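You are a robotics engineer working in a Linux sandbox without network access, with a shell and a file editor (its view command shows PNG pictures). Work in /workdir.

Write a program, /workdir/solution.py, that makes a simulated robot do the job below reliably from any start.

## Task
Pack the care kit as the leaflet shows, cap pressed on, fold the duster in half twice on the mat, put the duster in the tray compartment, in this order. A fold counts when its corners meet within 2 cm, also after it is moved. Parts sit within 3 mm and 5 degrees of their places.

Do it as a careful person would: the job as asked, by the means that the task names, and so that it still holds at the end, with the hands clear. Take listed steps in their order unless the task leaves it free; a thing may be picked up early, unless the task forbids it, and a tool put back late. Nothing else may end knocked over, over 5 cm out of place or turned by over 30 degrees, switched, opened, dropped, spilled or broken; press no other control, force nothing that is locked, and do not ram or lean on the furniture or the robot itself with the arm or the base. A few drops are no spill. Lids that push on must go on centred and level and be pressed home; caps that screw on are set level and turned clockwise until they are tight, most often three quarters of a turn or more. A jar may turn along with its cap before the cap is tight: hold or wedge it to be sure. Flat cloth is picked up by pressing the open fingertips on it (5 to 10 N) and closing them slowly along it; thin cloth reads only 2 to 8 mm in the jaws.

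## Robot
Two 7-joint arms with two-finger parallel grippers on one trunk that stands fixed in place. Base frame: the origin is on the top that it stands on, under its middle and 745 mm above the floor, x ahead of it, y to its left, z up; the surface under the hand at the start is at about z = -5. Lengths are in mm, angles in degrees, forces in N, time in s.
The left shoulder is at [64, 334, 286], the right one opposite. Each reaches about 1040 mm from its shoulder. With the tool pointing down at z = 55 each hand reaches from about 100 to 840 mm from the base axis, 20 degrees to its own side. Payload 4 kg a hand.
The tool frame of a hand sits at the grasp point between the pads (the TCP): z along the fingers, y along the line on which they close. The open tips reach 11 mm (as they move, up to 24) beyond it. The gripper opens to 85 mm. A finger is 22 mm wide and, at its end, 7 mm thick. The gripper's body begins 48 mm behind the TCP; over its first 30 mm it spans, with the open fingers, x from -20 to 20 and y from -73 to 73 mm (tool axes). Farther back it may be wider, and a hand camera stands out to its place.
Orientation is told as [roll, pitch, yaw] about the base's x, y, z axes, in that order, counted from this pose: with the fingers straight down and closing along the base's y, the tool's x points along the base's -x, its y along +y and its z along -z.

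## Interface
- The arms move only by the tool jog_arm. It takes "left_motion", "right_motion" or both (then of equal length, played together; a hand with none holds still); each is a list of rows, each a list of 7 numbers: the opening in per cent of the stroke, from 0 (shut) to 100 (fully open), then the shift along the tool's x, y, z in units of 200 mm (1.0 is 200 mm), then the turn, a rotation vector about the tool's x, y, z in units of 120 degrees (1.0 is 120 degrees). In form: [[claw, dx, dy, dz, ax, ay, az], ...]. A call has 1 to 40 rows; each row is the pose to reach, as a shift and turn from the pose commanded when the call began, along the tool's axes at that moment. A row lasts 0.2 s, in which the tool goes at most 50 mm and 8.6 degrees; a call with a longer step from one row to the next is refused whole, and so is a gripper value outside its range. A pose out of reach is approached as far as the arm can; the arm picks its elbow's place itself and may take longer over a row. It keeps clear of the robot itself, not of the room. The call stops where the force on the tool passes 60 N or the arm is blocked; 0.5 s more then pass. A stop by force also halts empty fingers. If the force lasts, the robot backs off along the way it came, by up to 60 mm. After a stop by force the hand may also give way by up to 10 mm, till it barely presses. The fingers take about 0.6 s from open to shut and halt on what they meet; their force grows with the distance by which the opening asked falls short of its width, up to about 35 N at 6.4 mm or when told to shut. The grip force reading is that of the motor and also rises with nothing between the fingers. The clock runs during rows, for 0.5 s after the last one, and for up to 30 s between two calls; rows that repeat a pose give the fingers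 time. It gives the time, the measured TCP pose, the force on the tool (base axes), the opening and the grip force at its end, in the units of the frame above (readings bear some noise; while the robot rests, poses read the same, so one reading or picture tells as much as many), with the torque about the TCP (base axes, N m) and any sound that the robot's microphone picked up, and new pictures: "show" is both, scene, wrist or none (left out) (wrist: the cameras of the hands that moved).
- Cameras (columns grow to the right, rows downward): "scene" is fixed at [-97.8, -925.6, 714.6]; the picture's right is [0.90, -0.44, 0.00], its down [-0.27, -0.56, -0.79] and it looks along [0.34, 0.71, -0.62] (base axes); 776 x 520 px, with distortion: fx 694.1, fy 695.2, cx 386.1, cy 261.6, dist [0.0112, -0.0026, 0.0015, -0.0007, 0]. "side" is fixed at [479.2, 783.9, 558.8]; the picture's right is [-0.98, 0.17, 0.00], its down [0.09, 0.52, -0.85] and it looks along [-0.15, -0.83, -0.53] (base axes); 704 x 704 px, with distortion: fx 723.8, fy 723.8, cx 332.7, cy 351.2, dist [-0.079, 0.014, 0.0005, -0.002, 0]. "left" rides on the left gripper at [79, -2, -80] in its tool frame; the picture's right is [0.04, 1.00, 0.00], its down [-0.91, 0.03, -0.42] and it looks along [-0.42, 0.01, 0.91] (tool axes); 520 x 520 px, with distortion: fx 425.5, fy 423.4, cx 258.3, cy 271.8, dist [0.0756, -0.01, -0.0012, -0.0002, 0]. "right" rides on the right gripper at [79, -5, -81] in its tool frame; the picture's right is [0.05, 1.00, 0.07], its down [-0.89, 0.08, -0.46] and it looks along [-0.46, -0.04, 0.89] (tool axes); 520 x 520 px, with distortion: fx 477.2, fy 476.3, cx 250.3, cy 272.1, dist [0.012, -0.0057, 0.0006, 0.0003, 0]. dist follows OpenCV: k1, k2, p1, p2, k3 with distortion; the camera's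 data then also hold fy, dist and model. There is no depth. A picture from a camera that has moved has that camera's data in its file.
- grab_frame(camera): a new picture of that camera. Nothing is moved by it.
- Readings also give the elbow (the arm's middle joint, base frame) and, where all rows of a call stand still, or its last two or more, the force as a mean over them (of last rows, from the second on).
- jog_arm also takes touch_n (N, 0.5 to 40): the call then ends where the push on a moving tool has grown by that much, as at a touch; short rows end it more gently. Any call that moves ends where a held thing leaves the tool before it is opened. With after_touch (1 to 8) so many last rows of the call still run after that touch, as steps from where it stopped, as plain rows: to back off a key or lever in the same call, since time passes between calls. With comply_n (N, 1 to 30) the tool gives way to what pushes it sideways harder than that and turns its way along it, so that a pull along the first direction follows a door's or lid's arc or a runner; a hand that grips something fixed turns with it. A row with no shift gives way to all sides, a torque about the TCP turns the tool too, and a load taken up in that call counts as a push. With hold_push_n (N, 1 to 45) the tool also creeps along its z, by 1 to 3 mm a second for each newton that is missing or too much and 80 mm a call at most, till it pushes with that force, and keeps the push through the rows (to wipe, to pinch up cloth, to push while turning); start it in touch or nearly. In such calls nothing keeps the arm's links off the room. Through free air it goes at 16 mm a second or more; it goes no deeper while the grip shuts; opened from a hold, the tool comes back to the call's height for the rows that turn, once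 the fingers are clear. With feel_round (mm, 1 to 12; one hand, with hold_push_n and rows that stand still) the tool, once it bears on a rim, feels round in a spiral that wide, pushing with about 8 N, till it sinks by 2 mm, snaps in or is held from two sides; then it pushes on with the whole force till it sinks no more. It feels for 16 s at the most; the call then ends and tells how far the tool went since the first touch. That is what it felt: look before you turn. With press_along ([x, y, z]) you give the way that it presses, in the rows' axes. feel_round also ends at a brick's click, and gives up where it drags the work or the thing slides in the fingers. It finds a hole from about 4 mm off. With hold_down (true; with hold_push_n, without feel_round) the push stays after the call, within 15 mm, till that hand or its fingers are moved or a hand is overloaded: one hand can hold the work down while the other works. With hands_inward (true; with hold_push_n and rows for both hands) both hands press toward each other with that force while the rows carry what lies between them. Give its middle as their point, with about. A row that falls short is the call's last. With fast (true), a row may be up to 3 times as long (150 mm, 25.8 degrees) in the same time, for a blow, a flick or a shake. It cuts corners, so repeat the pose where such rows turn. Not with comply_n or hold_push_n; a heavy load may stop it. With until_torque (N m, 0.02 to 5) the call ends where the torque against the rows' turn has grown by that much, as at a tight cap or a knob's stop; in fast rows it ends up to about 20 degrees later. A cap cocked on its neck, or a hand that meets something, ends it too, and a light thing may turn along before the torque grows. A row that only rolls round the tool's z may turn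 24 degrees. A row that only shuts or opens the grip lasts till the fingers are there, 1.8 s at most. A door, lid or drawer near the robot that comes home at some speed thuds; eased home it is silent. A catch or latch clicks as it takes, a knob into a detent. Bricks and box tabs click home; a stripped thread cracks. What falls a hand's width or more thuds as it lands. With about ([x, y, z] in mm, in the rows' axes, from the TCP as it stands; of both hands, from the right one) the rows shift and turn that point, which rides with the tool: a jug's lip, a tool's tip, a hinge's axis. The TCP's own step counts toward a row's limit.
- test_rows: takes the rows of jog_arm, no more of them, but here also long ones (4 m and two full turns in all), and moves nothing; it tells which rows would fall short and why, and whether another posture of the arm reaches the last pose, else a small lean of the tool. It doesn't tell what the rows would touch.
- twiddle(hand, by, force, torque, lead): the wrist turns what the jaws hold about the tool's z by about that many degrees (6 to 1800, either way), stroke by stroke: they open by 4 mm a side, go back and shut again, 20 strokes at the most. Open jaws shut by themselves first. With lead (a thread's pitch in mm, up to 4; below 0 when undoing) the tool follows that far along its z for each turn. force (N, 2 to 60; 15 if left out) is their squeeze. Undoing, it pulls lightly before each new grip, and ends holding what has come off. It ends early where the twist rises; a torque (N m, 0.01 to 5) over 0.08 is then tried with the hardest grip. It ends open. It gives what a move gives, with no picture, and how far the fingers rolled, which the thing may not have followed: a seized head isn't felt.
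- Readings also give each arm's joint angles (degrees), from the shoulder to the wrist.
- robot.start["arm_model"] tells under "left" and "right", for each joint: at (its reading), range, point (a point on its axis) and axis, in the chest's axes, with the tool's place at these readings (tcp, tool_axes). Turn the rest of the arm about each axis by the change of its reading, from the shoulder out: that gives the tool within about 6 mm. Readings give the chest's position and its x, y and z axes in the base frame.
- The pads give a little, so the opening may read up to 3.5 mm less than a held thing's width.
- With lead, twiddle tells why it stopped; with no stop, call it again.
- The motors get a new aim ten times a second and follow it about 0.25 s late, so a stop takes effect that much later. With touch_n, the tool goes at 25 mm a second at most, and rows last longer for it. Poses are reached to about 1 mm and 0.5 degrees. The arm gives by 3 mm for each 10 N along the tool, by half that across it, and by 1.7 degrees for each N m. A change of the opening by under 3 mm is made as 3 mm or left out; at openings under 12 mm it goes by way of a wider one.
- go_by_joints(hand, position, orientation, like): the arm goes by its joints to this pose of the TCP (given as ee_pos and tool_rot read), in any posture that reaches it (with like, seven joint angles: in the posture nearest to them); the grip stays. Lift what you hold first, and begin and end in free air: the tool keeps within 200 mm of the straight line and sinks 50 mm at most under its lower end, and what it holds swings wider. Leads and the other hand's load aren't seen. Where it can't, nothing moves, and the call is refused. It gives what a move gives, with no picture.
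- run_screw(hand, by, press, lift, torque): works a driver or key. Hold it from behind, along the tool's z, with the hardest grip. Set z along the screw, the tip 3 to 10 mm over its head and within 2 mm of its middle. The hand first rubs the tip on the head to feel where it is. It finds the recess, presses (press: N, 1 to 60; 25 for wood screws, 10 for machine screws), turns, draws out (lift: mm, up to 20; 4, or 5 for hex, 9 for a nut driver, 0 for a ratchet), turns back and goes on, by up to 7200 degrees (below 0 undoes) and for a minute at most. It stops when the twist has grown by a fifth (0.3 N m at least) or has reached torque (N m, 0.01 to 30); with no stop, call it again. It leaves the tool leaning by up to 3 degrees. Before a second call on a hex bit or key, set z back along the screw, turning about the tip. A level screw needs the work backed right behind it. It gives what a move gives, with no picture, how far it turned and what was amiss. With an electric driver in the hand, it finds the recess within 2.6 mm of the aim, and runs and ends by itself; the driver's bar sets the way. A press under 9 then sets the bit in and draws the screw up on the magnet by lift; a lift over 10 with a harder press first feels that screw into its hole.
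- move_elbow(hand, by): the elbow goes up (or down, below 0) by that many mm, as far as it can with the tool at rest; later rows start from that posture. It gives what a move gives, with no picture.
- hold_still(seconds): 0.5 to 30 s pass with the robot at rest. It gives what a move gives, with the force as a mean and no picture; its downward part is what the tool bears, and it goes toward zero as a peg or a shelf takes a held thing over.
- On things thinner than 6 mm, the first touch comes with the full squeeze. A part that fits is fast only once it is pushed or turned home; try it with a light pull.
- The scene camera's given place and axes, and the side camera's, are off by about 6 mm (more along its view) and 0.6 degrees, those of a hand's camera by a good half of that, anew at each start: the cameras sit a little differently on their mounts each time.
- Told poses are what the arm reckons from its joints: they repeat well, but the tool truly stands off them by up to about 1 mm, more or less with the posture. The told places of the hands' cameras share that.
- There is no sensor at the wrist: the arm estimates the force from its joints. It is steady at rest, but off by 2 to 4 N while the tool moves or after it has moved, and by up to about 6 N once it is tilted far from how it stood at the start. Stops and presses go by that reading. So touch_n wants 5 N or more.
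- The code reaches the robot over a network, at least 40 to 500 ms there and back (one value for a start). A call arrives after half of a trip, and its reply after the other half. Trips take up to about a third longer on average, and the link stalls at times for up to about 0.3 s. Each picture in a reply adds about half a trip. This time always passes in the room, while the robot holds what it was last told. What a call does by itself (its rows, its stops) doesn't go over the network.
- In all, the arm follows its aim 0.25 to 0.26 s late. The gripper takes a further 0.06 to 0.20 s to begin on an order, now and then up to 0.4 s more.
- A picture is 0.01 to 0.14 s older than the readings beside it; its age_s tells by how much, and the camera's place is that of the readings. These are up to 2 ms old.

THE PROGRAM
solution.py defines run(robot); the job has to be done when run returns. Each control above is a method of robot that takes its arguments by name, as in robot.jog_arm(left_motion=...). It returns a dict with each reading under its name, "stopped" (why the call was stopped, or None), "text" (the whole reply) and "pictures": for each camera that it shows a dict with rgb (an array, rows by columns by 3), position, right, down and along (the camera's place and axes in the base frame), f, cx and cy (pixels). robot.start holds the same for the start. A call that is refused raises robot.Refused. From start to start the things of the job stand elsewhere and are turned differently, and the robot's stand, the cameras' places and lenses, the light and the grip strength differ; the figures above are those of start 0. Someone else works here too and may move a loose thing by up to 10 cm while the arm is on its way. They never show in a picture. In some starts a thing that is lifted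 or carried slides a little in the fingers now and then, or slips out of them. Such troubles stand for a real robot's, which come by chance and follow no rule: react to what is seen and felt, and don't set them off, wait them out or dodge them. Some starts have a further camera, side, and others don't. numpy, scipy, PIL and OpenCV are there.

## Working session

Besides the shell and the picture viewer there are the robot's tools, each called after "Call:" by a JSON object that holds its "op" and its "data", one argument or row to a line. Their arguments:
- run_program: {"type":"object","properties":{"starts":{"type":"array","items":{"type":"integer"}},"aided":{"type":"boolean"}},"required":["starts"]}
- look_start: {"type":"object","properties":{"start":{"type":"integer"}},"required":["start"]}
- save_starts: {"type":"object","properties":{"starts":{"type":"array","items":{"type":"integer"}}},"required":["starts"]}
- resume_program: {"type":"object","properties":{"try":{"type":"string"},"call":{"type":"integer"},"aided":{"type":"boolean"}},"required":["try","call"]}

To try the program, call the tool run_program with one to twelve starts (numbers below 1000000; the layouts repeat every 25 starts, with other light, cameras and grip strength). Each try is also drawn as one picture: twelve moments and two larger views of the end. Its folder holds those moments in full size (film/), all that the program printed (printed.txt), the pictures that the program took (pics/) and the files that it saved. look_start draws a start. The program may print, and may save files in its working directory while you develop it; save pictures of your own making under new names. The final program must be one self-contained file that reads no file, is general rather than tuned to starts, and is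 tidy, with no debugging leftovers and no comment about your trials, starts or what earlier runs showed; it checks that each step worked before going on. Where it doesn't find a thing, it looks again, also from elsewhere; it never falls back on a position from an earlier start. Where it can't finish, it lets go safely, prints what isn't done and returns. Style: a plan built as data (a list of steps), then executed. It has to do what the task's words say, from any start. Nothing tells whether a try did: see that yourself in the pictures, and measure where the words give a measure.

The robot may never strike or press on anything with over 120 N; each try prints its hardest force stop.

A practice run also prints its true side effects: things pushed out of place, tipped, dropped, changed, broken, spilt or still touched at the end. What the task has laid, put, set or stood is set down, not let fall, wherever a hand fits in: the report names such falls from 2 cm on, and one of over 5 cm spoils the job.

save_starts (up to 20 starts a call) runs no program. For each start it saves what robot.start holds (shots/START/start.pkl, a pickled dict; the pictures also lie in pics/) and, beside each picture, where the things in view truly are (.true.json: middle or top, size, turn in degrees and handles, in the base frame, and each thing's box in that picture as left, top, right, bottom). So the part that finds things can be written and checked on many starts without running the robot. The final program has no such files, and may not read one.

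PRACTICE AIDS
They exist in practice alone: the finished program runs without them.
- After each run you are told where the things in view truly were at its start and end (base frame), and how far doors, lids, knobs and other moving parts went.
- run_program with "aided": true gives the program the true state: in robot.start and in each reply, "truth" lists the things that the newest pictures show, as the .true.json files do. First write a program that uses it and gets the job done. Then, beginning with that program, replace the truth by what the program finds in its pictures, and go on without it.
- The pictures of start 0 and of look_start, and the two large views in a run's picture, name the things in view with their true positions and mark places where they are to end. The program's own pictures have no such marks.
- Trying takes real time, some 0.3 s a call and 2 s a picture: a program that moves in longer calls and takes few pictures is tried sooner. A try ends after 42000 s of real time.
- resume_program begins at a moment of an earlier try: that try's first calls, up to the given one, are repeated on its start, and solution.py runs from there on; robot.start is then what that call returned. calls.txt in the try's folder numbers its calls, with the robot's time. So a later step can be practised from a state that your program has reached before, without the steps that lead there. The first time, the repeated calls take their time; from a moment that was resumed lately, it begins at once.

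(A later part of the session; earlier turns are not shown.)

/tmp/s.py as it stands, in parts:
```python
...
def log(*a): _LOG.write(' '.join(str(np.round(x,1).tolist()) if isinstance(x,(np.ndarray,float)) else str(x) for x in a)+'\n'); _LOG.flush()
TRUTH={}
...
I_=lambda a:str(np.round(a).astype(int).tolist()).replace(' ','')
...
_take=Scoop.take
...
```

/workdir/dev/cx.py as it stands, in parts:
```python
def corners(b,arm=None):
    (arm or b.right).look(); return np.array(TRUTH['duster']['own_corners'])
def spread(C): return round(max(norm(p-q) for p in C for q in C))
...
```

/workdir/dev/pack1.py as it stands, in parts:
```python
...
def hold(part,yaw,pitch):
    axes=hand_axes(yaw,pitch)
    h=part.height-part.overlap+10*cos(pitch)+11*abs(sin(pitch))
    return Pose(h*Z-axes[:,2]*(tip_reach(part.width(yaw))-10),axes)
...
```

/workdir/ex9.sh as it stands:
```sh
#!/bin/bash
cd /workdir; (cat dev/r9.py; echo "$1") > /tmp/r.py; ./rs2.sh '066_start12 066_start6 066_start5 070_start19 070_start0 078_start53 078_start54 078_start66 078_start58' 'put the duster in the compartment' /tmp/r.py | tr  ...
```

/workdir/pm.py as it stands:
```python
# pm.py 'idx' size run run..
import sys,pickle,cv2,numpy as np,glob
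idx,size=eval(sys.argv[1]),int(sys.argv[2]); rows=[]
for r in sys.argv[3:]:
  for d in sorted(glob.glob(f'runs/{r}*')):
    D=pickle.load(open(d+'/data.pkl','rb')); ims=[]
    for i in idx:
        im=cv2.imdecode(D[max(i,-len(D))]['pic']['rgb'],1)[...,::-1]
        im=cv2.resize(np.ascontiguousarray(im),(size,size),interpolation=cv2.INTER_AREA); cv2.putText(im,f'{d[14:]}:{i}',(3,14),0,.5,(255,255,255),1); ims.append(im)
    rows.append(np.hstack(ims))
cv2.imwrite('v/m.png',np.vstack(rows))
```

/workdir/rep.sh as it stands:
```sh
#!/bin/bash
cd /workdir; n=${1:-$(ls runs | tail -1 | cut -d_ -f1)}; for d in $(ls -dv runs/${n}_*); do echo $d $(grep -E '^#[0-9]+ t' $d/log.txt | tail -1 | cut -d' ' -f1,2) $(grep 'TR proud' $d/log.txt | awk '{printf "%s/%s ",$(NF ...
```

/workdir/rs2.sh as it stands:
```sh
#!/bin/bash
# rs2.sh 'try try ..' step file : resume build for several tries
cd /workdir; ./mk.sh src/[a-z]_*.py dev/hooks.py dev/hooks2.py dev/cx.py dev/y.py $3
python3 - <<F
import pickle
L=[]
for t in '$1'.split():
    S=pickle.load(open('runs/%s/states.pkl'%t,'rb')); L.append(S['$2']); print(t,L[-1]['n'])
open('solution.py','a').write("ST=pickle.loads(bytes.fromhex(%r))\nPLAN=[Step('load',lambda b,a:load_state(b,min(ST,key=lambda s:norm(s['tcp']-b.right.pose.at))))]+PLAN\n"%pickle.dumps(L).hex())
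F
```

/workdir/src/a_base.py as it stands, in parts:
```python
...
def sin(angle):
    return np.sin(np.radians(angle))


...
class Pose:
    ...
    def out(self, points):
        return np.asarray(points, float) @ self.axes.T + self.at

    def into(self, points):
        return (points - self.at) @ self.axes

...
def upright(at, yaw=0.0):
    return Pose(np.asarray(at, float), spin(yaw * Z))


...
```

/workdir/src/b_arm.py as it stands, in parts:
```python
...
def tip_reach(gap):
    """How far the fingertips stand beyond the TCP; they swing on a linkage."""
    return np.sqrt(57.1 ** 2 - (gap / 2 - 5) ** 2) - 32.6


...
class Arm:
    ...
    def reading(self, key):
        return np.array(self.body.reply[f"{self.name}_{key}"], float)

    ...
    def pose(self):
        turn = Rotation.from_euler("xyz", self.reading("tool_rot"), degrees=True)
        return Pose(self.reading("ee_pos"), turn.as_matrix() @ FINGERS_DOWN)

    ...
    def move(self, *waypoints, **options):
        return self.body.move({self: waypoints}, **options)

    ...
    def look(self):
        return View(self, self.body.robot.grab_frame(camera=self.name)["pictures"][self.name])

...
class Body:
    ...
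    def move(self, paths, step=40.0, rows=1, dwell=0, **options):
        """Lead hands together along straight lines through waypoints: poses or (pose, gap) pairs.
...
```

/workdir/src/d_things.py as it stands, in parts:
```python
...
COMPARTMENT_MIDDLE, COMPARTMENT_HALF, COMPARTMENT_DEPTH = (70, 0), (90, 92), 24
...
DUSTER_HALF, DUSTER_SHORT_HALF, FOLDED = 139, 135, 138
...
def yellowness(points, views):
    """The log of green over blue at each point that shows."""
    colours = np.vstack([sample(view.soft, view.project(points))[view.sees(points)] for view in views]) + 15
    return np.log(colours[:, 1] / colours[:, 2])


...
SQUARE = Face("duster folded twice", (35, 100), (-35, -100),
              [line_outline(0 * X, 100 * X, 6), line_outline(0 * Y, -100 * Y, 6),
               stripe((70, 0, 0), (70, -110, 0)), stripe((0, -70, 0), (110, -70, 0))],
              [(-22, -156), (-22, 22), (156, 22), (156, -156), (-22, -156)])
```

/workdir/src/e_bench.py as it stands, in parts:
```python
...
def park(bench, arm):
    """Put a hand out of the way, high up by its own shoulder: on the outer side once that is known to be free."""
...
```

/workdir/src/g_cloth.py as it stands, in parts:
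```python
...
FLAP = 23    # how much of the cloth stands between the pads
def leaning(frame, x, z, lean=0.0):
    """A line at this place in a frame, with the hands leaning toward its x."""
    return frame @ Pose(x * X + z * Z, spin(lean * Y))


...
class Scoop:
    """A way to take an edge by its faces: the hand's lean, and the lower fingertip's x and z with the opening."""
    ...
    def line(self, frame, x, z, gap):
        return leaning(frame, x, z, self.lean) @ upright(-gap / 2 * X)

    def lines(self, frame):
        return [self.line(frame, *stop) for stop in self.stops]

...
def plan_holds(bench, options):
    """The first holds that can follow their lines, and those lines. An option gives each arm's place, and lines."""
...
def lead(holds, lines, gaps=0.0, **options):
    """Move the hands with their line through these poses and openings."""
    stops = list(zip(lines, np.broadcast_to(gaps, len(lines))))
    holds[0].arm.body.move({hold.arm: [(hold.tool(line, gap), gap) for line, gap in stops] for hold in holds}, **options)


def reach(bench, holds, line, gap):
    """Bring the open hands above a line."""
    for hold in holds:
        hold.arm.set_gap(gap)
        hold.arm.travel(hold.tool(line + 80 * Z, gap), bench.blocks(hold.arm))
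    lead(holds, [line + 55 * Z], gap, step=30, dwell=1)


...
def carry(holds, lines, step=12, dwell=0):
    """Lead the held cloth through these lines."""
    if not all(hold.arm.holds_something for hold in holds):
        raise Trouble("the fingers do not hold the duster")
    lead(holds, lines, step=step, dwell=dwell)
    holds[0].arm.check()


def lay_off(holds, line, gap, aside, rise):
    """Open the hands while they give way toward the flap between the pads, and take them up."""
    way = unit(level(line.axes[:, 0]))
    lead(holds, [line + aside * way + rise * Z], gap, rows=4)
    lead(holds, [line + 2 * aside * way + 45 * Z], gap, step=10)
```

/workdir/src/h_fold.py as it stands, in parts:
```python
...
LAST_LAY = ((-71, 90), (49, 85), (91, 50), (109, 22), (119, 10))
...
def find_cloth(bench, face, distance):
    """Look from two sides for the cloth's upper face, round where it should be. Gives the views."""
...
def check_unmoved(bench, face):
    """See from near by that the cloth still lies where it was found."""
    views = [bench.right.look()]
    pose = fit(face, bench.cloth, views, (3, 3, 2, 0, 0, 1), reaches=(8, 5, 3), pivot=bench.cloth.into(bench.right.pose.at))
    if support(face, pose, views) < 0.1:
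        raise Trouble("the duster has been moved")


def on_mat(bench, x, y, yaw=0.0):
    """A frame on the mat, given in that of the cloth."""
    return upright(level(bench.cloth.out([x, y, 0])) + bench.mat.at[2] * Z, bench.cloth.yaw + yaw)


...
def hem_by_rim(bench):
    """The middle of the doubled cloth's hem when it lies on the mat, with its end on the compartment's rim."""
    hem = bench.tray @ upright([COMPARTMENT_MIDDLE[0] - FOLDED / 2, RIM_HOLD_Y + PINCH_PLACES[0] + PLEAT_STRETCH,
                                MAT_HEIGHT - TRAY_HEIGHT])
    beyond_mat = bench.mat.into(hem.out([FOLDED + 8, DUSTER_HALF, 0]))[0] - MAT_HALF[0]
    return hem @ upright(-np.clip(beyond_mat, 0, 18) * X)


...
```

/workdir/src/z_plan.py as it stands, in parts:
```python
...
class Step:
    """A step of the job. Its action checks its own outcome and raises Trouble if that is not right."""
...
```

Call:
{"op": "resume_program", "data": {
  "try": "070_start19",
  "call": 77,
  "aided": true
}}

```text
start 19: the program ran to its end; ended at 248 s after 30 calls; force stops 0; side effects: ck duster is still touched; picture: runs/088_start19/film.png
truly, at the start (base frame, mm): small wax tin middle [415.0, -424.0, 5.0], turned 115.0 degrees; cork block middle [595.0, -327.0, 8.0], turned -140.0 degrees; oil bottle middle [173.0, -186.0, 33.0], turned -149.0 degrees; wax brush middle [275.0, -368.0, 40.0], turned -87.0 degrees; beech wax stick middle [425.0, -359.0, 25.0], turned -87.0 degrees; walnut wax stick middle [325.0, -365.0, 25.0], turned -87.0 degrees; white wax stick middle [375.0, -362.0, 25.0], turned -87.0 degrees; bottle cap middle [131.0, -292.0, 0.0], turned 50.0 degrees; duster middle [356.0, 205.0, -4.0], its own corners [[196.0, 313.0, -5.0],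 [244.0, 47.0, -5.0], [517.0, 96.0, -5.0], [469.0, 363.0, -5.0]], 99% lying open; mat top [366.0, 188.0, -6.0], turned -87.0 degrees; tray compartment top [460.0, -106.0, -3.0], turned -86.0 degrees; leaflet middle [669.0, -18.0, 124.0], turned -87.0 degrees; wooden tray middle [390.0, -112.0, 6.0], turned -86.0 degrees
truly, at the end (base frame, mm): small wax tin middle [415.0, -424.0, 5.0], turned 115.0 degrees; cork block middle [595.0, -327.0, 8.0], turned -140.0 degrees; oil bottle middle [173.0, -186.0, 33.0], turned -149.0 degrees; wax brush middle [275.0, -368.0, 40.0], turned -87.0 degrees; beech wax stick middle [425.0, -359.0, 25.0], turned -87.0 degrees; walnut wax stick middle [325.0, -365.0, 25.0], turned -87.0 degrees; white wax stick middle [375.0, -362.0, 25.0], turned -87.0 degrees; bottle cap middle [131.0, -292.0, 0.0], turned 50.0 degrees; duster middle [431.0, 169.0, 0.0], its own corners [[361.0, 227.0, -4.0], [358.0, 238.0, -3.0], [375.0, 218.0, -2.0], [371.0, 225.0, -5.0]], 25% lying open; mat top [366.0, 188.0, -6.0], turned -87.0 degrees; tray compartment top [460.0, -106.0, -3.0], turned -86.0 degrees; wooden tray middle [390.0, -112.0, 6.0], turned -86.0 degrees; leaflet middle [669.0, -18.0, 124.0], turned -87.0 degrees
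```

Call:
{"op": "resume_program", "data": {
  "try": "078_start66",
  "call": 456,
  "aided": true
}}

```text
start 66: the program ran to its end; ended at 825 s after 30 calls; force stops 0; side effects: ck duster is still touched; picture: runs/089_start66/film.png
truly, at the start (base frame, mm): small wax tin middle [210.0, -667.0, 11.0], turned 131.0 degrees; cork block middle [379.0, -515.0, 14.0], turned 151.0 degrees; oil bottle middle [508.0, -544.0, 39.0], turned -63.0 degrees; wax brush middle [237.0, -578.0, 46.0], turned -91.0 degrees; beech wax stick middle [337.0, -580.0, 31.0], turned -91.0 degrees; walnut wax stick middle [387.0, -580.0, 31.0], turned -91.0 degrees; white wax stick middle [287.0, -579.0, 31.0], turned -91.0 degrees; bottle cap middle [109.0, -485.0, 5.0], turned 130.0 degrees; duster middle [362.0, -45.0, 1.0], its own corners [[204.0, 66.0, 0.0], [246.0, -201.0, 0.0], [520.0, -158.0, 0.0], [478.0, 110.0, 0.0]], 99% lying open; mat top [368.0, -30.0, 0.0], turned -91.0 degrees; tray compartment top [430.0, -341.0, 3.0], turned -91.0 degrees; leaflet middle [652.0, -207.0, 129.0], turned -92.0 degrees
truly, at the end (base frame, mm): small wax tin middle [295.0, -279.0, 27.0], turned -150.0 degrees; cork block middle [304.0, -342.0, 26.0], turned 89.0 degrees; oil bottle middle [299.0, -405.0, 45.0], turned -93.0 degrees; wax brush middle [231.0, -269.0, 48.0], turned -1.0 degrees; beech wax stick middle [231.0, -315.0, 33.0], turned -51.0 degrees; walnut wax stick middle [229.0, -361.0, 33.0], turned -61.0 degrees; white wax stick middle [230.0, -407.0, 33.0], turned -80.0 degrees; bottle cap middle [299.0, -405.0, 83.0], turned 179.0 degrees; duster middle [431.0, -61.0, 5.0], its own corners [[368.0, 6.0, 1.0], [369.0, 8.0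, 2.0], [366.0, 2.0, 3.0], [373.0, -4.0, 0.0]], 24% lying open; mat top [368.0, -30.0, 0.0], turned -91.0 degrees; tray compartment top [430.0, -341.0, 3.0], turned -91.0 degrees; leaflet middle [652.0, -207.0, 129.0], turned -92.0 degrees; wooden tray middle [360.0, -340.0, 12.0], turned -91.0 degrees
```

```bash
cd /workdir; ./rep.sh 088 130; ./rep.sh 089 130; python3 pm.py '(-7,-6,-5,-4,-3,-1)' 300 088 089
```

```text
runs/088_start19 #29 t248.1
> twice 13 [[1,-2],[-1,1],[1,-5],[11,-3]] d [1,2] s0.73 y0.87/-0.42
> pin [[-114,-68],[-117,-70],[-111,-68],[-113,-58]] top 16 gap 38.0 1.8 1.1
> drag [[-116,-68],[-133,-71],[-146,-69],[-113,-58]] top 26 gap 38.0 1.8 2.2
> in [[-116,-68],[-132,-71],[-146,-69],[-113,-58]] top 26 gap 38.0 -0.9 2.1
> back [[-116,-68],[-132,-70],[-110,-52],[-113,-58]] top 36 gap 38.0 -1.0 1.8
> shut [[-116,-68],[-127,-70],[-106,-55],[-113,-58]] top 36 gap 2.8 3.2 1.7
CRASH Traceback (most recent call last):
Error: unsupported operand type(s) for -: 'Pose' and 'float'
  File "solution.py", line 1788, in carry_out
  File "solution.py", line 1918, in exp
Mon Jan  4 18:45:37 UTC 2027
runs/089_start66 #29 t824.5
> twice 11 [[-1,1],[0,1],[3,-5],[4,-9]] d [7,7] s0.66 y0.64/-0.26
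> pin [[-117,-70],[-117,-69],[-111,-66],[-107,-65]] top 13 gap 38.1 -0.6 -0.1
> drag [[-117,-70],[-119,-70],[-124,-67],[-107,-65]] top 19 gap 38.1 -0.5 -1.4
> in [[-117,-71],[-119,-70],[-124,-67],[-107,-65]] top 28 gap 38.1 -0.1 -1.5
> back [[-117,-70],[-119,-70],[-121,-68],[-107,-65]] top 28 gap 38.1 0.0 -0.7
> shut [[-117,-71],[-119,-70],[-113,-72],[-107,-65]] top 43 gap 2.0 3.4 -0.6
CRASH Traceback (most recent call last):
Error: unsupported operand type(s) for -: 'Pose' and 'float'
  File "solution.py", line 1788, in carry_out
  File "solution.py", line 1918, in exp
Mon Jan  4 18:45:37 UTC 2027
```

View /workdir/v/m.png

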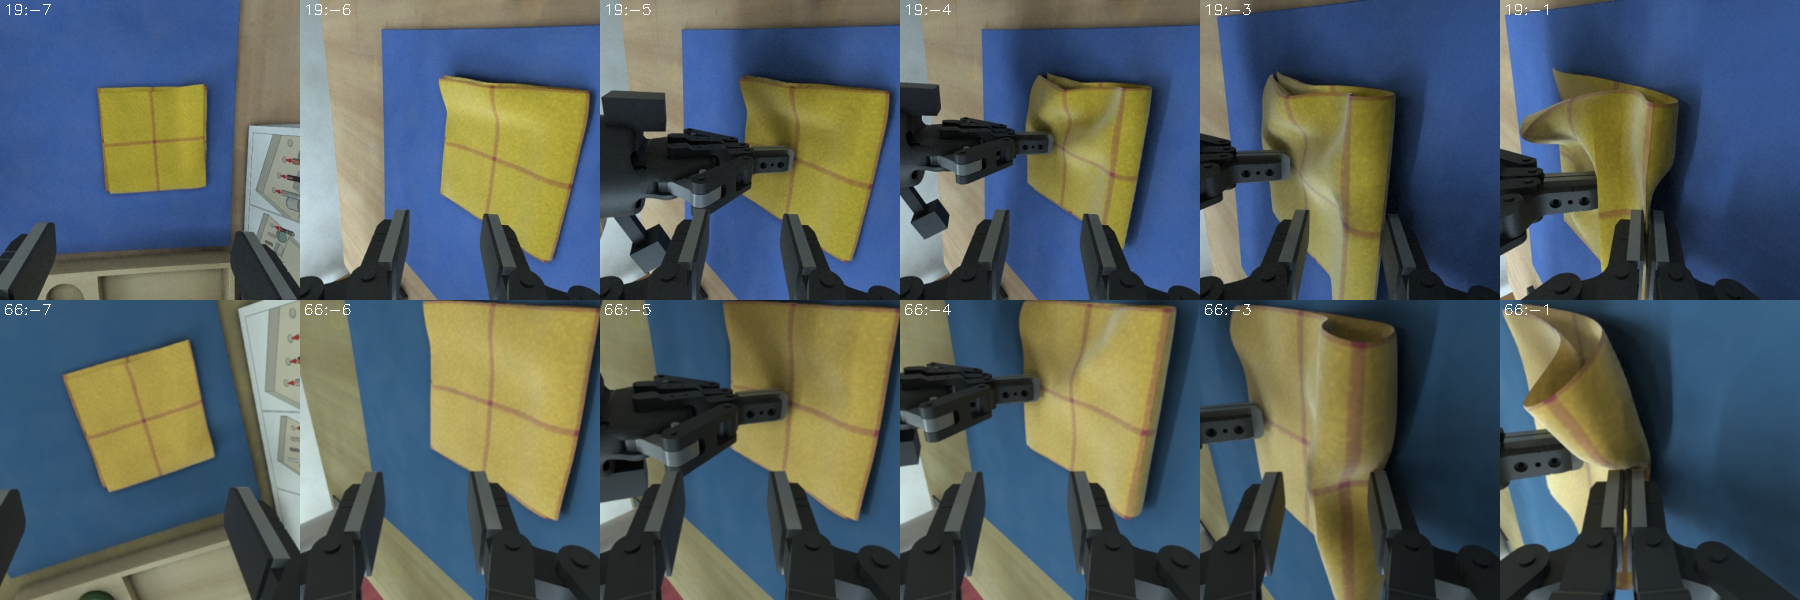

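```bash
cd /workdir; cat > dev/r9.py <<'F'
def show(b,name,crease,left=False):
    C=corners(b); log('REP >',name,I_(crease.into(C)[:,:2]),'top',round(TRUTH['duster']['top_z']-b.mat.at[2]),'gap',b.right.gap,b.left.reading('force')[2])
def exp(bench,a):
    bench.cloth = hem_by_rim(bench) @ upright([-3, DUSTER_HALF, 5])
    v=find_cloth(bench,SQUARE,330); bench.cloth_tone=np.median(yellowness(bench.cloth.out(SQUARE.spots), v))
    crease = on_mat(bench, FOLDED / 2, FLAP - DUSTER_HALF, -90)
    c=crease.into(np.array(TRUTH['duster']['own_corners']))[:,0]; r5=(3*c[3]+c[0])/4+112.5; ov=r5-112.5-(3*c[2]+c[1])/4; log('REP > r5',r5,'ov',ov)
    crease=crease@upright(r5*X)
    end = bench.tray @ upright([COMPARTMENT_MIDDLE[0], FOLDED / 2, -COMPARTMENT_DEPTH], -90)
    way = [leaning(crease, -20, 70,L0)] + [leaning(end, x, z, max(L0, x / 8)) for x, z in LAY]
    zt=7*sin(LEAN)+.3
    S=Scoop(LEAN,((XT+25,35,G),(XT+18,zt,G),(XT,zt,G),(XT,ZT,G-10),(XT,ZT,G1),(XT,ZT,0)))
    (hold,), lines = plan_holds(bench, [({bench.right: 0}, S.lines(crease)+way)])
    (pin,), (pl,pl2) = plan_holds(bench, [({bench.left: 0}, [leaning(crease,x,PZ+7*sin(-l),l) for x in (PINX,PINX-D+ov)]) for l in (-25,-20,-15,-10)])
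    reach(bench,[hold],lines[0],G); check_unmoved(bench,SQUARE)
    reach(bench,[pin],pl,0); lead([pin],[pl+10*Z],step=15); lead([pin],[pl],step=3,dwell=1)
    lead([pin],[pl2],step=5,dwell=1)
    _take(Scoop(LEAN,S.stops[:2]),hold,crease); show(bench,'drag',crease)
    _take(Scoop(LEAN,S.stops[1:4]),hold,crease); show(bench,'in',crease)
    _take(Scoop(LEAN,S.stops[3:5]),hold,crease); show(bench,'half',crease)
    lead([pin],[pl2+60*Z+-20*crease.axes[:,0]],step=15)
    _take(Scoop(LEAN,S.stops[4:]),hold,crease); show(bench,'shut',crease); park(bench,bench.left)
    carry([hold], way[:1]); show(bench,'hang',crease)
    carry([hold], way[1:])
    lay_off([hold], way[-1], 24, (24 - hold.arm.gap) / 3, 3)
    bench.cloth = end @ upright([0, -FOLDED / 2, 5], 90); find_cloth(bench,SQUARE,330)
PLAN=[Step('exp',exp,(),1)]
PINX=-48; PZ=-.5; D=20; XT=7; ZT=8; LEAN=45; G=42; G1=13; LAY=LAST_LAY; L0=0
F
./ex9.sh '' >/dev/null
```

```text
(no output)
```

Call:
{"op": "resume_program", "data": {
  "try": "070_start19",
  "call": 77,
  "aided": true
}}

```text
start 19: the program ran to its end; ended at 283 s after 48 calls; force stops 0; side effects: none; picture: runs/090_start19/film.png
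truly, at the start (base frame, mm): small wax tin middle [415.0, -424.0, 5.0], turned 115.0 degrees; cork block middle [595.0, -327.0, 8.0], turned -140.0 degrees; oil bottle middle [173.0, -186.0, 33.0], turned -149.0 degrees; wax brush middle [275.0, -368.0, 40.0], turned -87.0 degrees; beech wax stick middle [425.0, -359.0, 25.0], turned -87.0 degrees; walnut wax stick middle [325.0, -365.0, 25.0], turned -87.0 degrees; white wax stick middle [375.0, -362.0, 25.0], turned -87.0 degrees; bottle cap middle [131.0, -292.0, 0.0], turned 50.0 degrees; duster middle [356.0, 205.0, -4.0], its own corners [[196.0, 313.0, -5.0], [244.0, 47.0, -5.0], [517.0, 96.0, -5.0], [469.0, 363.0, -5.0]], 99% lying open; mat top [366.0, 188.0, -6.0], turned -87.0 degrees; tray compartment top [460.0, -106.0, -3.0], turned -86.0 degrees; leaflet middle [669.0, -18.0, 124.0], turned -87.0 degrees; wooden tray middle [390.0, -112.0, 6.0], turned -86.0 degrees
truly, at the end (base frame, mm): small wax tin middle [415.0, -424.0, 5.0], turned 115.0 degrees; cork block middle [595.0, -327.0, 8.0], turned -140.0 degrees; oil bottle middle [173.0, -186.0, 33.0], turned -149.0 degrees; wax brush middle [275.0, -368.0, 40.0], turned -87.0 degrees; beech wax stick middle [425.0, -359.0, 25.0], turned -87.0 degrees; walnut wax stick middle [325.0, -365.0, 25.0], turned -87.0 degrees; white wax stick middle [375.0, -362.0, 25.0], turned -87.0 degrees; bottle cap middle [131.0, -292.0, 0.0], turned 50.0 degrees; duster middle [461.0, -94.0, 0.0], its own corners [[392.0, -32.0, -1.0], [391.0, -29.0, 0.0], [392.0, -30.0, 1.0], [399.0, -36.0, -2.0]], 27% lying open; mat top [366.0, 188.0, -6.0], turned -87.0 degrees; tray compartment top [460.0, -106.0, -3.0], turned -86.0 degrees; wooden tray middle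 [390.0, -112.0, 6.0], turned -86.0 degrees; leaflet middle [669.0, -18.0, 124.0], turned -87.0 degrees
```

Call:
{"op": "resume_program", "data": {
  "try": "078_start66",
  "call": 456,
  "aided": true
}}

```text
start 66: the program ran to its end; ended at 857 s after 48 calls; force stops 0; side effects: none; picture: runs/091_start66/film.png
truly, at the start (base frame, mm): small wax tin middle [210.0, -667.0, 11.0], turned 131.0 degrees; cork block middle [379.0, -515.0, 14.0], turned 151.0 degrees; oil bottle middle [508.0, -544.0, 39.0], turned -63.0 degrees; wax brush middle [237.0, -578.0, 46.0], turned -91.0 degrees; beech wax stick middle [337.0, -580.0, 31.0], turned -91.0 degrees; walnut wax stick middle [387.0, -580.0, 31.0], turned -91.0 degrees; white wax stick middle [287.0, -579.0, 31.0], turned -91.0 degrees; bottle cap middle [109.0, -485.0, 5.0], turned 130.0 degrees; duster middle [362.0, -45.0, 1.0], its own corners [[204.0, 66.0, 0.0], [246.0, -201.0, 0.0], [520.0, -158.0, 0.0], [478.0, 110.0, 0.0]], 99% lying open; mat top [368.0, -30.0, 0.0], turned -91.0 degrees; tray compartment top [430.0, -341.0, 3.0], turned -91.0 degrees; leaflet middle [652.0, -207.0, 129.0], turned -92.0 degrees
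truly, at the end (base frame, mm): small wax tin middle [295.0, -279.0, 27.0], turned -150.0 degrees; cork block middle [304.0, -342.0, 26.0], turned 89.0 degrees; oil bottle middle [299.0, -405.0, 45.0], turned -93.0 degrees; wax brush middle [231.0, -269.0, 48.0], turned -1.0 degrees; beech wax stick middle [231.0, -315.0, 33.0], turned -51.0 degrees; walnut wax stick middle [229.0, -361.0, 33.0], turned -61.0 degrees; white wax stick middle [230.0, -407.0, 33.0], turned -80.0 degrees; bottle cap middle [299.0, -405.0, 83.0], turned 179.0 degrees; duster middle [430.0, -334.0, 6.0], its own corners [[364.0, -266.0, 4.0], [365.0, -266.0, 5.0], [366.0, -266.0, 6.0], [368.0, -274.0, 3.0]], 25% lying open; mat top [368.0, -30.0, 0.0], turned -91.0 degrees; tray compartment top [430.0, -341.0, 3.0], turned -91.0 degrees; wooden tray middle [360.0, -340.0, 12.0], turned -91.0 degrees; leaflet middle [652.0, -207.0, 129.0], turned -92.0 degrees
```

```bash
cd /workdir; ./rep.sh 090 130; ./rep.sh 091 130; python3 pm.py '(-7,-6,-5,-4,-3,-1)' 300 090 091
```

```text
runs/090_start19 #47 t282.6
> twice 13 [[1,-2],[-1,1],[1,-5],[11,-3]] d [1,2] s0.72 y0.87/-0.42
> r5 -0.9 ov -0.9
> drag [[-113,-68],[-129,-70],[-128,-67],[-112,-58]] top 18 gap 42.0 4.0
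> in [[-113,-68],[-129,-70],[-128,-67],[-112,-58]] top 18 gap 32.0 4.0
> half [[-113,-68],[-129,-70],[-129,-67],[-112,-58]] top 18 gap 12.8 4.1
> shut [[-113,-67],[-125,-69],[-124,-67],[-112,-58]] top 17 gap 2.8 2.1
> hang [[-110,-67],[-118,-68],[-118,-65],[-109,-58]] top 78 gap 2.4 0.1
> twice 11 [[2,-1],[1,2],[2,1],[9,-6]] d [6,11] s0.59 y0.87/0.22
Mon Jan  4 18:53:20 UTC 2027
runs/091_start66 #47 t856.4
> twice 11 [[-1,1],[0,1],[3,-5],[4,-9]] d [7,7] s0.66 y0.64/-0.26
> r5 3.2 ov 3.0
> drag [[-120,-71],[-120,-69],[-130,-64],[-110,-65]] top 22 gap 42.2 0.1
> in [[-120,-71],[-120,-69],[-130,-64],[-110,-65]] top 22 gap 32.0 0.2
> half [[-120,-71],[-120,-69],[-130,-64],[-110,-65]] top 22 gap 13.3 0.2
> shut [[-120,-70],[-119,-69],[-120,-66],[-110,-65]] top 15 gap 2.7 -1.1
> hang [[-111,-69],[-111,-68],[-112,-65],[-102,-63]] top 80 gap 2.7 -1.0
> twice 9 [[-3,0],[-2,0],[-1,1],[1,-7]] d [5,5] s0.62 y0.64/0.20
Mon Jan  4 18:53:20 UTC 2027
```

View /workdir/v/m.png

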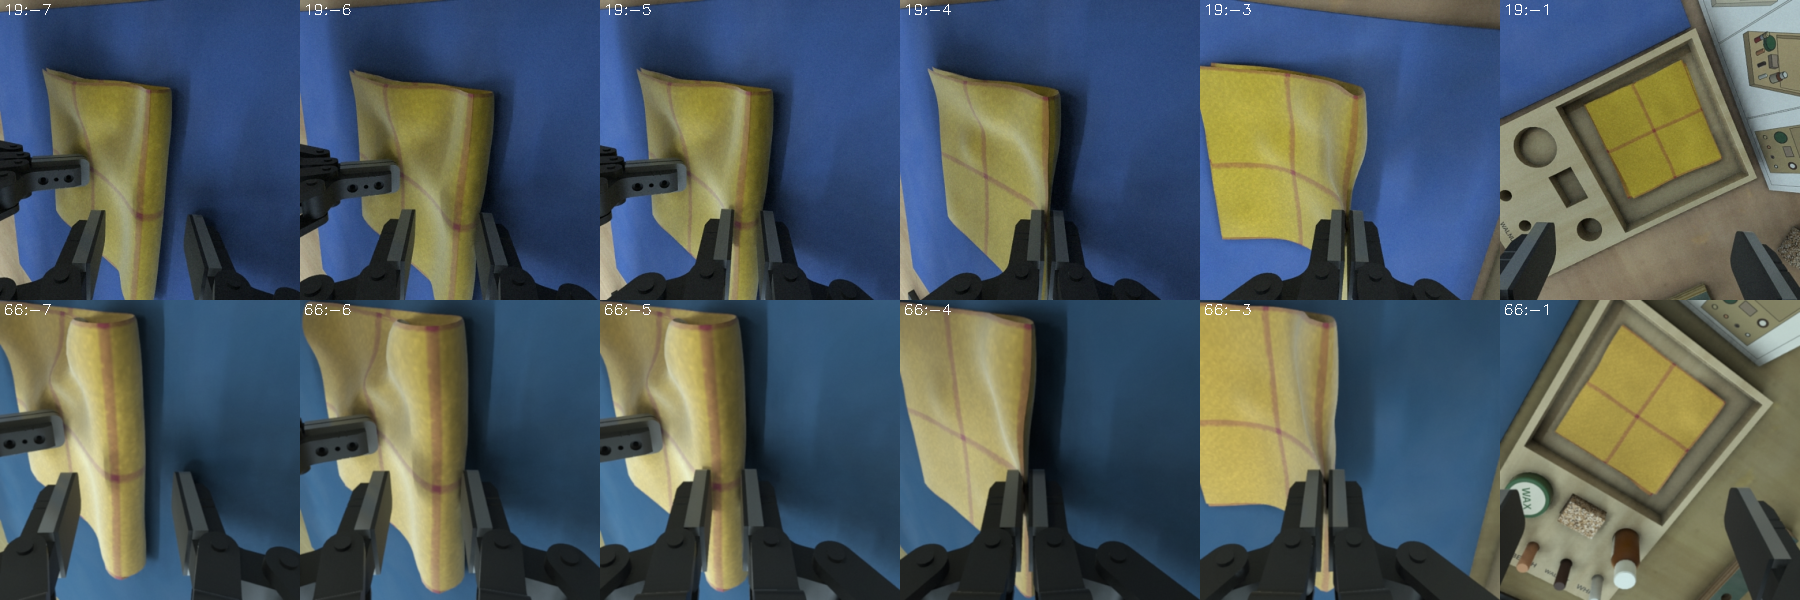

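```bash
cd /workdir; cat > dev/r9.py <<'F'
def st(b,crease):
    C=corners(b); D=crease.into(C)[:,:2]; return '%s S%d'%(I_((D[:3]-D[3])),spread(C))
def exp(bench,a):
    bench.cloth = hem_by_rim(bench) @ upright([-3, DUSTER_HALF, 5])
    v=find_cloth(bench,SQUARE,330); base = on_mat(bench, FOLDED / 2, FLAP - DUSTER_HALF, -90)
    log('REP >',st(bench,base))
    for k,(D,XT,*more) in enumerate(TRIALS):
        LEAN,ZT=more or (45,8)
        c=base.into(np.array(TRUTH['duster']['own_corners']))[:,0]; r5=(3*c[3]+c[0])/4+112.5; ov=r5-112.5-(3*c[2]+c[1])/4
        crease=base@upright(r5*X)
        way = [leaning(crease, -15, 70,0),leaning(crease,8,30,25),leaning(crease,XT,9,LEAN)]
        zt=7*sin(LEAN)+.3
        S=Scoop(LEAN,((XT+25,35,G),(XT+18,zt,G),(XT,zt,G),(XT,ZT,G-10),(XT,ZT,G1),(XT,ZT,0)))
        (hold,), lines = plan_holds(bench, [({bench.right: 0}, S.lines(crease)+way)])
        (pin,), (pl,pl2) = plan_holds(bench, [({bench.left: 0}, [leaning(crease,x,PZ+7*sin(-l),l) for x in (PINX,PINX-D+ov)]) for l in (-25,-20,-15,-10)])
        if not k: reach(bench,[hold],lines[0],G); reach(bench,[pin],pl,0)
        lead([pin],[pl+10*Z],step=15); lead([pin],[pl],step=3,dwell=1)
        lead([pin],[pl2],step=5,dwell=1); c2=base.into(corners(bench,bench.left))[:,0]
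        _take(Scoop(LEAN,S.stops[:5]),hold,crease)
        lead([pin],[pl2+70*Z+-110*crease.axes[:,0]][:0]+[pl2+40*Z,pl2+70*Z+-60*crease.axes[:,0]],step=15)
        _take(Scoop(LEAN,S.stops[4:]),hold,crease); g=hold.arm.gap; hold.arm.look()
        lead([hold], way[:1],step=12); s=st(bench,base); g2=hold.arm.gap
        lead([hold], way[1:],step=12); lead([hold],[S.line(crease,XT,8,G),lines[1],lines[0]],G,step=8)
        log('REP >',D,XT,*more,'r5 %d ov %d'%(r5,ov),'mv',I_(c-c2),'g',g,g2,s,'then',st(bench,base).split()[1])
PLAN=[Step('exp',exp,(),1)]
PINX=-48; PZ=-.5; G=42; G1=13
TRIALS=[(20,4),(20,11),(26,4),(14,9),(20,0),(14,4),(28,-2)]
F
./ex9.sh '' 
```

```text
066_start12 76 066_start6 74 066_start5 74 070_start19 77 070_start0 77 078_start53 428 078_start54 487 078_start66 456 078_start58 549 
```

Call:
{"op": "resume_program", "data": {
  "try": "070_start19",
  "call": 77,
  "aided": true
}}

```text
start 19: the program ran to its end; ended at 392 s after 143 calls; force stops 0; side effects: none; picture: runs/092_start19/film.png
truly, at the start (base frame, mm): small wax tin middle [415.0, -424.0, 5.0], turned 115.0 degrees; cork block middle [595.0, -327.0, 8.0], turned -140.0 degrees; oil bottle middle [173.0, -186.0, 33.0], turned -149.0 degrees; wax brush middle [275.0, -368.0, 40.0], turned -87.0 degrees; beech wax stick middle [425.0, -359.0, 25.0], turned -87.0 degrees; walnut wax stick middle [325.0, -365.0, 25.0], turned -87.0 degrees; white wax stick middle [375.0, -362.0, 25.0], turned -87.0 degrees; bottle cap middle [131.0, -292.0, 0.0], turned 50.0 degrees; duster middle [356.0, 205.0, -4.0], its own corners [[196.0, 313.0, -5.0], [244.0, 47.0, -5.0], [517.0, 96.0, -5.0], [469.0, 363.0, -5.0]], 99% lying open; mat top [366.0, 188.0,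 -6.0], turned -87.0 degrees; tray compartment top [460.0, -106.0, -3.0], turned -86.0 degrees; leaflet middle [669.0, -18.0, 124.0], turned -87.0 degrees; wooden tray middle [390.0, -112.0, 6.0], turned -86.0 degrees
truly, at the end (base frame, mm): small wax tin middle [415.0, -424.0, 5.0], turned 115.0 degrees; cork block middle [595.0, -327.0, 8.0], turned -140.0 degrees; oil bottle middle [173.0, -186.0, 33.0], turned -149.0 degrees; wax brush middle [275.0, -368.0, 40.0], turned -87.0 degrees; beech wax stick middle [425.0, -359.0, 25.0], turned -87.0 degrees; walnut wax stick middle [325.0, -365.0, 25.0], turned -87.0 degrees; white wax stick middle [375.0, -362.0, 25.0], turned -87.0 degrees; bottle cap middle [131.0, -292.0, 0.0], turned 50.0 degrees; duster middle [420.0, 116.0, -1.0], its own corners [[366.0, 168.0, -5.0], [339.0, 184.0, -5.0], [340.0, 184.0, -4.0], [375.0, 167.0, -5.0]], 28% lying open; mat top [366.0, 188.0, -6.0], turned -87.0 degrees; tray compartment top [458.0, -116.0, -3.0], turned -88.0 degrees; wooden tray middle [388.0, -119.0, 6.0], turned -88.0 degrees; leaflet middle [669.0, -18.0, 124.0], turned -87.0 degrees
```

Call:
{"op": "resume_program", "data": {
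  "try": "078_start66",
  "call": 456,
  "aided": true
}}

```text
start 66: the program ran to its end; ended at 970 s after 143 calls; force stops 0; side effects: none; picture: runs/093_start66/film.png
truly, at the start (base frame, mm): small wax tin middle [210.0, -667.0, 11.0], turned 131.0 degrees; cork block middle [379.0, -515.0, 14.0], turned 151.0 degrees; oil bottle middle [508.0, -544.0, 39.0], turned -63.0 degrees; wax brush middle [237.0, -578.0, 46.0], turned -91.0 degrees; beech wax stick middle [337.0, -580.0, 31.0], turned -91.0 degrees; walnut wax stick middle [387.0, -580.0, 31.0], turned -91.0 degrees; white wax stick middle [287.0, -579.0, 31.0], turned -91.0 degrees; bottle cap middle [109.0, -485.0, 5.0], turned 130.0 degrees; duster middle [362.0, -45.0, 1.0], its own corners [[204.0, 66.0, 0.0], [246.0, -201.0, 0.0], [520.0, -158.0, 0.0], [478.0, 110.0, 0.0]], 99% lying open; mat top [368.0, -30.0, 0.0], turned -91.0 degrees; tray compartment top [430.0, -341.0, 3.0], turned -91.0 degrees; leaflet middle [652.0, -207.0, 129.0], turned -92.0 degrees
truly, at the end (base frame, mm): small wax tin middle [296.0, -284.0, 27.0], turned -154.0 degrees; cork block middle [300.0, -348.0, 26.0], turned 85.0 degrees; oil bottle middle [291.0, -411.0, 45.0], turned -97.0 degrees; wax brush middle [232.0, -270.0, 48.0], turned -5.0 degrees; beech wax stick middle [229.0, -315.0, 33.0], turned -55.0 degrees; walnut wax stick middle [224.0, -361.0, 33.0], turned -65.0 degrees; white wax stick middle [221.0, -407.0, 33.0], turned -85.0 degrees; bottle cap middle [291.0, -411.0, 83.0], turned 175.0 degrees; duster middle [430.0, -121.0, 3.0], its own corners [[375.0, -50.0, 0.0], [370.0, -41.0, 0.0], [371.0, -43.0, 2.0], [369.0, -75.0, 0.0]], 27% lying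 open; mat top [368.0, -30.0, 0.0], turned -91.0 degrees; tray compartment top [426.0, -355.0, 3.0], turned -95.0 degrees; wooden tray middle [356.0, -349.0, 12.0], turned -95.0 degrees; leaflet middle [652.0, -207.0, 129.0], turned -92.0 degrees
```

Call:
{"op": "resume_program", "data": {
  "try": "066_start12",
  "call": 76,
  "aided": true
}}

```text
start 12: the program ran to its end; ended at 206 s after 16 calls; force stops 0; side effects: none; picture: runs/094_start12/film.png
truly, at the start (base frame, mm): small wax tin middle [677.0, -493.0, 12.0], turned -166.0 degrees; cork block middle [428.0, -532.0, 15.0], turned -44.0 degrees; oil bottle middle [730.0, -245.0, 40.0], turned -137.0 degrees; wax brush middle [602.0, -433.0, 47.0], turned -43.0 degrees; beech wax stick middle [670.0, -360.0, 32.0], turned -43.0 degrees; walnut wax stick middle [636.0, -396.0, 32.0], turned -43.0 degrees; white wax stick middle [568.0, -470.0, 32.0], turned -43.0 degrees; bottle cap middle [778.0, -207.0, 7.0], turned -150.0 degrees; duster middle [266.0, -37.0, 2.0], its own corners [[75.0, -70.0, 2.0], [293.0, -229.0, 2.0], [458.0, -6.0, 2.0], [239.0, 155.0, 2.0]], 99% lying open; mat top [248.0, -6.0, 1.0], turned -43.0 degrees; tray compartment top [532.0, -177.0, 4.0], turned -41.0 degrees; leaflet middle [598.0, 72.0, 131.0], turned -43.0 degrees; wooden tray middle [485.0, -230.0, 13.0], turned -41.0 degrees
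truly, at the end (base frame, mm): small wax tin middle [677.0, -493.0, 12.0], turned -166.0 degrees; cork block middle [428.0, -532.0, 15.0], turned -44.0 degrees; oil bottle middle [730.0, -245.0, 40.0], turned -137.0 degrees; wax brush middle [602.0, -433.0, 47.0], turned -43.0 degrees; beech wax stick middle [670.0, -360.0, 32.0], turned -43.0 degrees; walnut wax stick middle [636.0, -396.0, 32.0], turned -43.0 degrees; white wax stick middle [568.0, -470.0, 32.0], turned -43.0 degrees; bottle cap middle [778.0, -207.0, 7.0], turned -150.0 degrees; duster middle [324.0, -8.0, 3.0], its own corners [[229.0, -8.0, 3.0], [235.0, -7.0, 4.0], [236.0, -9.0, 5.0], [232.0, -11.0, 2.0]], 27% lying open; mat top [248.0, -6.0, 1.0], turned -43.0 degrees; tray compartment top [532.0, -177.0, 4.0], turned -41.0 degrees; leaflet middle [598.0, 72.0, 131.0], turned -43.0 degrees; wooden tray middle [485.0, -230.0, 13.0], turned -41.0 degrees
```

```bash
cd /workdir; for r in 092 093 094; do ./rep.sh $r 130; done
```

```text
runs/092_start19 #142 t392.2
> twice 13 [[1,-2],[-1,1],[1,-5],[10,-3]] d [1,2] s0.73 y0.87/-0.43
> [[-1,-10],[-4,-12],[2,-9]] S13
> 20 4 r5 0 ov 0 mv [0,12,19,0] g 2.8 2.4 [[-1,-8],[-12,-8],[-11,-4]] S14 then S22
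> 20 11 r5 13 ov 15 mv [0,0,1,0] g 0.0 0.0 [[-1,-7],[-11,-13],[-6,-14]] S17 then S16
> 26 4 r5 13 ov 3 mv [1,8,18,0] g 1.6 1.6 [[2,-9],[-9,-19],[-4,-20]] S21 then S22
> 14 9 r5 22 ov 7 mv [0,1,3,0] g 1.6 1.6 [[1,-9],[-6,-22],[-2,-22]] S22 then S25
> 20 0 r5 25 ov 5 mv [0,5,5,0] g 2.4 2.4 [[3,-9],[-5,-29],[-1,-29]] S29 then S34
> 14 4 r5 40 ov 12 mv [0,0,0,0] g 1.6 1.6 [[1,-9],[-4,-31],[-2,-31]] S31 then S31
> 28 -2 r5 41 ov 6 mv [4,11,12,0] g 2.0 2.0 [[-1,-9],[-13,-32],[-10,-31]] S34 then S40
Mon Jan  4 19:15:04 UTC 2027
runs/093_start66 #142 t970.3
> twice 11 [[-1,1],[0,1],[3,-5],[4,-9]] d [7,7] s0.66 y0.64/-0.26
> [[-10,-5],[-10,-4],[-4,-1]] S11
> 20 4 r5 3 ov 2 mv [0,0,16,0] g 4.4 4.1 [[-9,-6],[-9,-5],[-13,-1]] S13 then S13
> 20 11 r5 12 ov 9 mv [1,1,8,0] g 2.0 2.0 [[-9,-6],[-10,-5],[-7,-4]] S11 then S17
> 26 4 r5 16 ov 11 mv [1,0,12,1] g 2.7 2.4 [[-11,-4],[-12,-4],[-11,-3]] S13 then S18
> 14 9 r5 26 ov 13 mv [0,0,0,0] g 2.0 1.7 [[-13,-3],[-14,-3],[-10,-3]] S14 then S16
> 20 0 r5 33 ov 9 mv [0,7,8,0] g 2.7 2.7 [[-12,-2],[-14,-2],[-12,-2]] S14 then S23
> 14 4 r5 45 ov 18 mv [0,0,-3,0] g 2.4 2.4 [[-11,-2],[-13,-2],[-10,-3]] S13 then S20
> 28 -2 r5 54 ov 13 mv [1,10,12,0] g 2.4 2.0 [[-15,-1],[-20,-5],[-14,-6]] S20 then S34
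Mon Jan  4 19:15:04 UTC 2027
runs/094_start12 #16 t206.3
> twice 7 [[-1,2],[4,-2],[3,-4],[-1,-2]] d [-1,0] s0.67 y1.08/-0.28
> [[-4,0],[-1,5],[1,4]] S7
!! exp: the left arm has no clear way
!! Not done: exp
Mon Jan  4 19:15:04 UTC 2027
```

```bash
cd /workdir; cat > dev/r9.py <<'F'
def st(b,crease):
    C=corners(b); D=crease.into(C)[:,:2]; return '%d%s'%(D[3,0]+112.5,I_((D[:3]-D[3])))
def exp(bench,a):
    bench.cloth = hem_by_rim(bench) @ upright([-3, DUSTER_HALF, 5])
    v=find_cloth(bench,SQUARE,330); bench.cloth_tone=np.median(yellowness(bench.cloth.out(SQUARE.spots), v))
    crease = on_mat(bench, FOLDED / 2, FLAP - DUSTER_HALF, -90)
    c=crease.into(np.array(TRUTH['duster']['own_corners']))[:,0]; r5=(3*c[3]+c[0])/4+112.5; ov=r5-112.5-(3*c[2]+c[1])/4
    crease=crease@upright(r5*X)
    end = bench.tray @ upright([COMPARTMENT_MIDDLE[0], FOLDED / 2, -COMPARTMENT_DEPTH], -90)
    way = [leaning(crease, -20, 70,L0)] + [leaning(end, x+6, z, max(L0, x / 8)) for x, z in LAY]
    zt=7*sin(LEAN)+.3
    S=Scoop(LEAN,((XT+25,35,G),(XT+18,zt,G),(XT,zt,G),(XT,ZT,G-10),(XT,ZT,0)))
    pl=leaning(crease,PINX,3)
    (hold,), lines = plan_holds(bench, [({bench.right: 0}, S.lines(crease)+way+[pl])])
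    reach(bench,[hold],pl,G0); check_unmoved(bench,SQUARE)
    lead([hold],[pl+10*Z],G0,step=15); lead([hold],[pl],G0,step=4,dwell=1); arm=hold.arm
    arm.move(arm.aim,dwell=3,hold_push_n=7); z=crease.into(arm.pose.at)[2]-tip_reach(G0)
    arm.move(arm.aim+(ov-D)*crease.axes[:,0],step=4,dwell=1,hold_push_n=7); mv=crease.into(arm.pose.at)[0]-PINX
    arm.move(arm.aim+15*Z,arm.aim+50*Z,rows=2)
    lead([hold],lines[:1],G,step=20); s1=st(bench,crease)
    _take(S,hold,crease); s2=st(bench,crease); g=arm.gap
    log('REP > r5',r5,'ov',ov,'z',z,'mv',mv,s1,'g',g,s2)
    carry([hold], way[:1]); arm.look()
    carry([hold], way[1:])
    lay_off([hold], way[-1], 24, (24 - hold.arm.gap) / 3, 3)
    bench.cloth = end @ upright([0, -FOLDED / 2, 5], 90); find_cloth(bench,SQUARE,330)
PLAN=[Step('exp',exp,(),1)]
PINX=-66; G0=42; D=20; XT=5; ZT=8; LEAN=45; G=42; LAY=LAST_LAY; L0=0
F
./ex9.sh '' >/dev/null
```

```text
(no output)
```

Call:
{"op": "resume_program", "data": {
  "try": "070_start19",
  "call": 77,
  "aided": true
}}

```text
start 19: the program ran to its end; ended at 265 s after 40 calls; force stops 1, the hardest at 60 N; side effects: none; picture: runs/095_start19/film.png
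truly, at the start (base frame, mm): small wax tin middle [415.0, -424.0, 5.0], turned 115.0 degrees; cork block middle [595.0, -327.0, 8.0], turned -140.0 degrees; oil bottle middle [173.0, -186.0, 33.0], turned -149.0 degrees; wax brush middle [275.0, -368.0, 40.0], turned -87.0 degrees; beech wax stick middle [425.0, -359.0, 25.0], turned -87.0 degrees; walnut wax stick middle [325.0, -365.0, 25.0], turned -87.0 degrees; white wax stick middle [375.0, -362.0, 25.0], turned -87.0 degrees; bottle cap middle [131.0, -292.0, 0.0], turned 50.0 degrees; duster middle [356.0, 205.0, -4.0], its own corners [[196.0, 313.0, -5.0], [244.0, 47.0, -5.0], [517.0, 96.0, -5.0], [469.0, 363.0, -5.0]], 99% lying open; mat top [366.0, 188.0, -6.0], turned -87.0 degrees; tray compartment top [460.0, -106.0, -3.0], turned -86.0 degrees; leaflet middle [669.0, -18.0, 124.0], turned -87.0 degrees; wooden tray middle [390.0, -112.0, 6.0], turned -86.0 degrees
truly, at the end (base frame, mm): small wax tin middle [415.0, -424.0, 5.0], turned 115.0 degrees; cork block middle [595.0, -327.0, 8.0], turned -140.0 degrees; oil bottle middle [173.0, -186.0, 33.0], turned -149.0 degrees; wax brush middle [275.0, -368.0, 40.0], turned -87.0 degrees; beech wax stick middle [425.0, -359.0, 25.0], turned -87.0 degrees; walnut wax stick middle [325.0, -365.0, 25.0], turned -87.0 degrees; white wax stick middle [375.0, -362.0, 25.0], turned -87.0 degrees; bottle cap middle [131.0, -292.0, 0.0], turned 50.0 degrees; duster middle [460.0, -105.0, 0.0], its own corners [[394.0, -42.0, -1.0], [390.0, -40.0, 0.0], [390.0, -42.0, 1.0], [399.0, -47.0, -2.0]], 27% lying open; mat top [366.0, 188.0, -6.0], turned -87.0 degrees; tray compartment top [460.0, -107.0, -3.0], turned -86.0 degrees; wooden tray middle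 [390.0, -112.0, 6.0], turned -86.0 degrees; leaflet middle [669.0, -18.0, 124.0], turned -87.0 degrees
```

Call:
{"op": "resume_program", "data": {
  "try": "078_start66",
  "call": 456,
  "aided": true
}}

```text
start 66: the program ran to its end; ended at 844 s after 40 calls; force stops 0; side effects: none; picture: runs/096_start66/film.png
truly, at the start (base frame, mm): small wax tin middle [210.0, -667.0, 11.0], turned 131.0 degrees; cork block middle [379.0, -515.0, 14.0], turned 151.0 degrees; oil bottle middle [508.0, -544.0, 39.0], turned -63.0 degrees; wax brush middle [237.0, -578.0, 46.0], turned -91.0 degrees; beech wax stick middle [337.0, -580.0, 31.0], turned -91.0 degrees; walnut wax stick middle [387.0, -580.0, 31.0], turned -91.0 degrees; white wax stick middle [287.0, -579.0, 31.0], turned -91.0 degrees; bottle cap middle [109.0, -485.0, 5.0], turned 130.0 degrees; duster middle [362.0, -45.0, 1.0], its own corners [[204.0, 66.0, 0.0], [246.0, -201.0, 0.0], [520.0, -158.0, 0.0], [478.0, 110.0, 0.0]], 99% lying open; mat top [368.0, -30.0, 0.0], turned -91.0 degrees; tray compartment top [430.0, -341.0, 3.0], turned -91.0 degrees; leaflet middle [652.0, -207.0, 129.0], turned -92.0 degrees
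truly, at the end (base frame, mm): small wax tin middle [296.0, -279.0, 27.0], turned -150.0 degrees; cork block middle [304.0, -343.0, 26.0], turned 89.0 degrees; oil bottle middle [299.0, -406.0, 45.0], turned -94.0 degrees; wax brush middle [231.0, -269.0, 48.0], turned -1.0 degrees; beech wax stick middle [231.0, -314.0, 33.0], turned -51.0 degrees; walnut wax stick middle [229.0, -361.0, 33.0], turned -61.0 degrees; white wax stick middle [230.0, -406.0, 33.0], turned -81.0 degrees; bottle cap middle [299.0, -406.0, 83.0], turned 178.0 degrees; duster middle [429.0, -338.0, 6.0], its own corners [[365.0, -269.0, 4.0], [365.0, -268.0, 5.0], [367.0, -269.0, 6.0], [368.0, -278.0, 3.0]], 27% lying open; mat top [368.0, -30.0, 0.0], turned -91.0 degrees; tray compartment top [430.0, -341.0, 3.0], turned -91.0 degrees; wooden tray middle [360.0, -340.0, 12.0], turned -91.0 degrees; leaflet middle [652.0, -207.0, 129.0], turned -92.0 degrees
```

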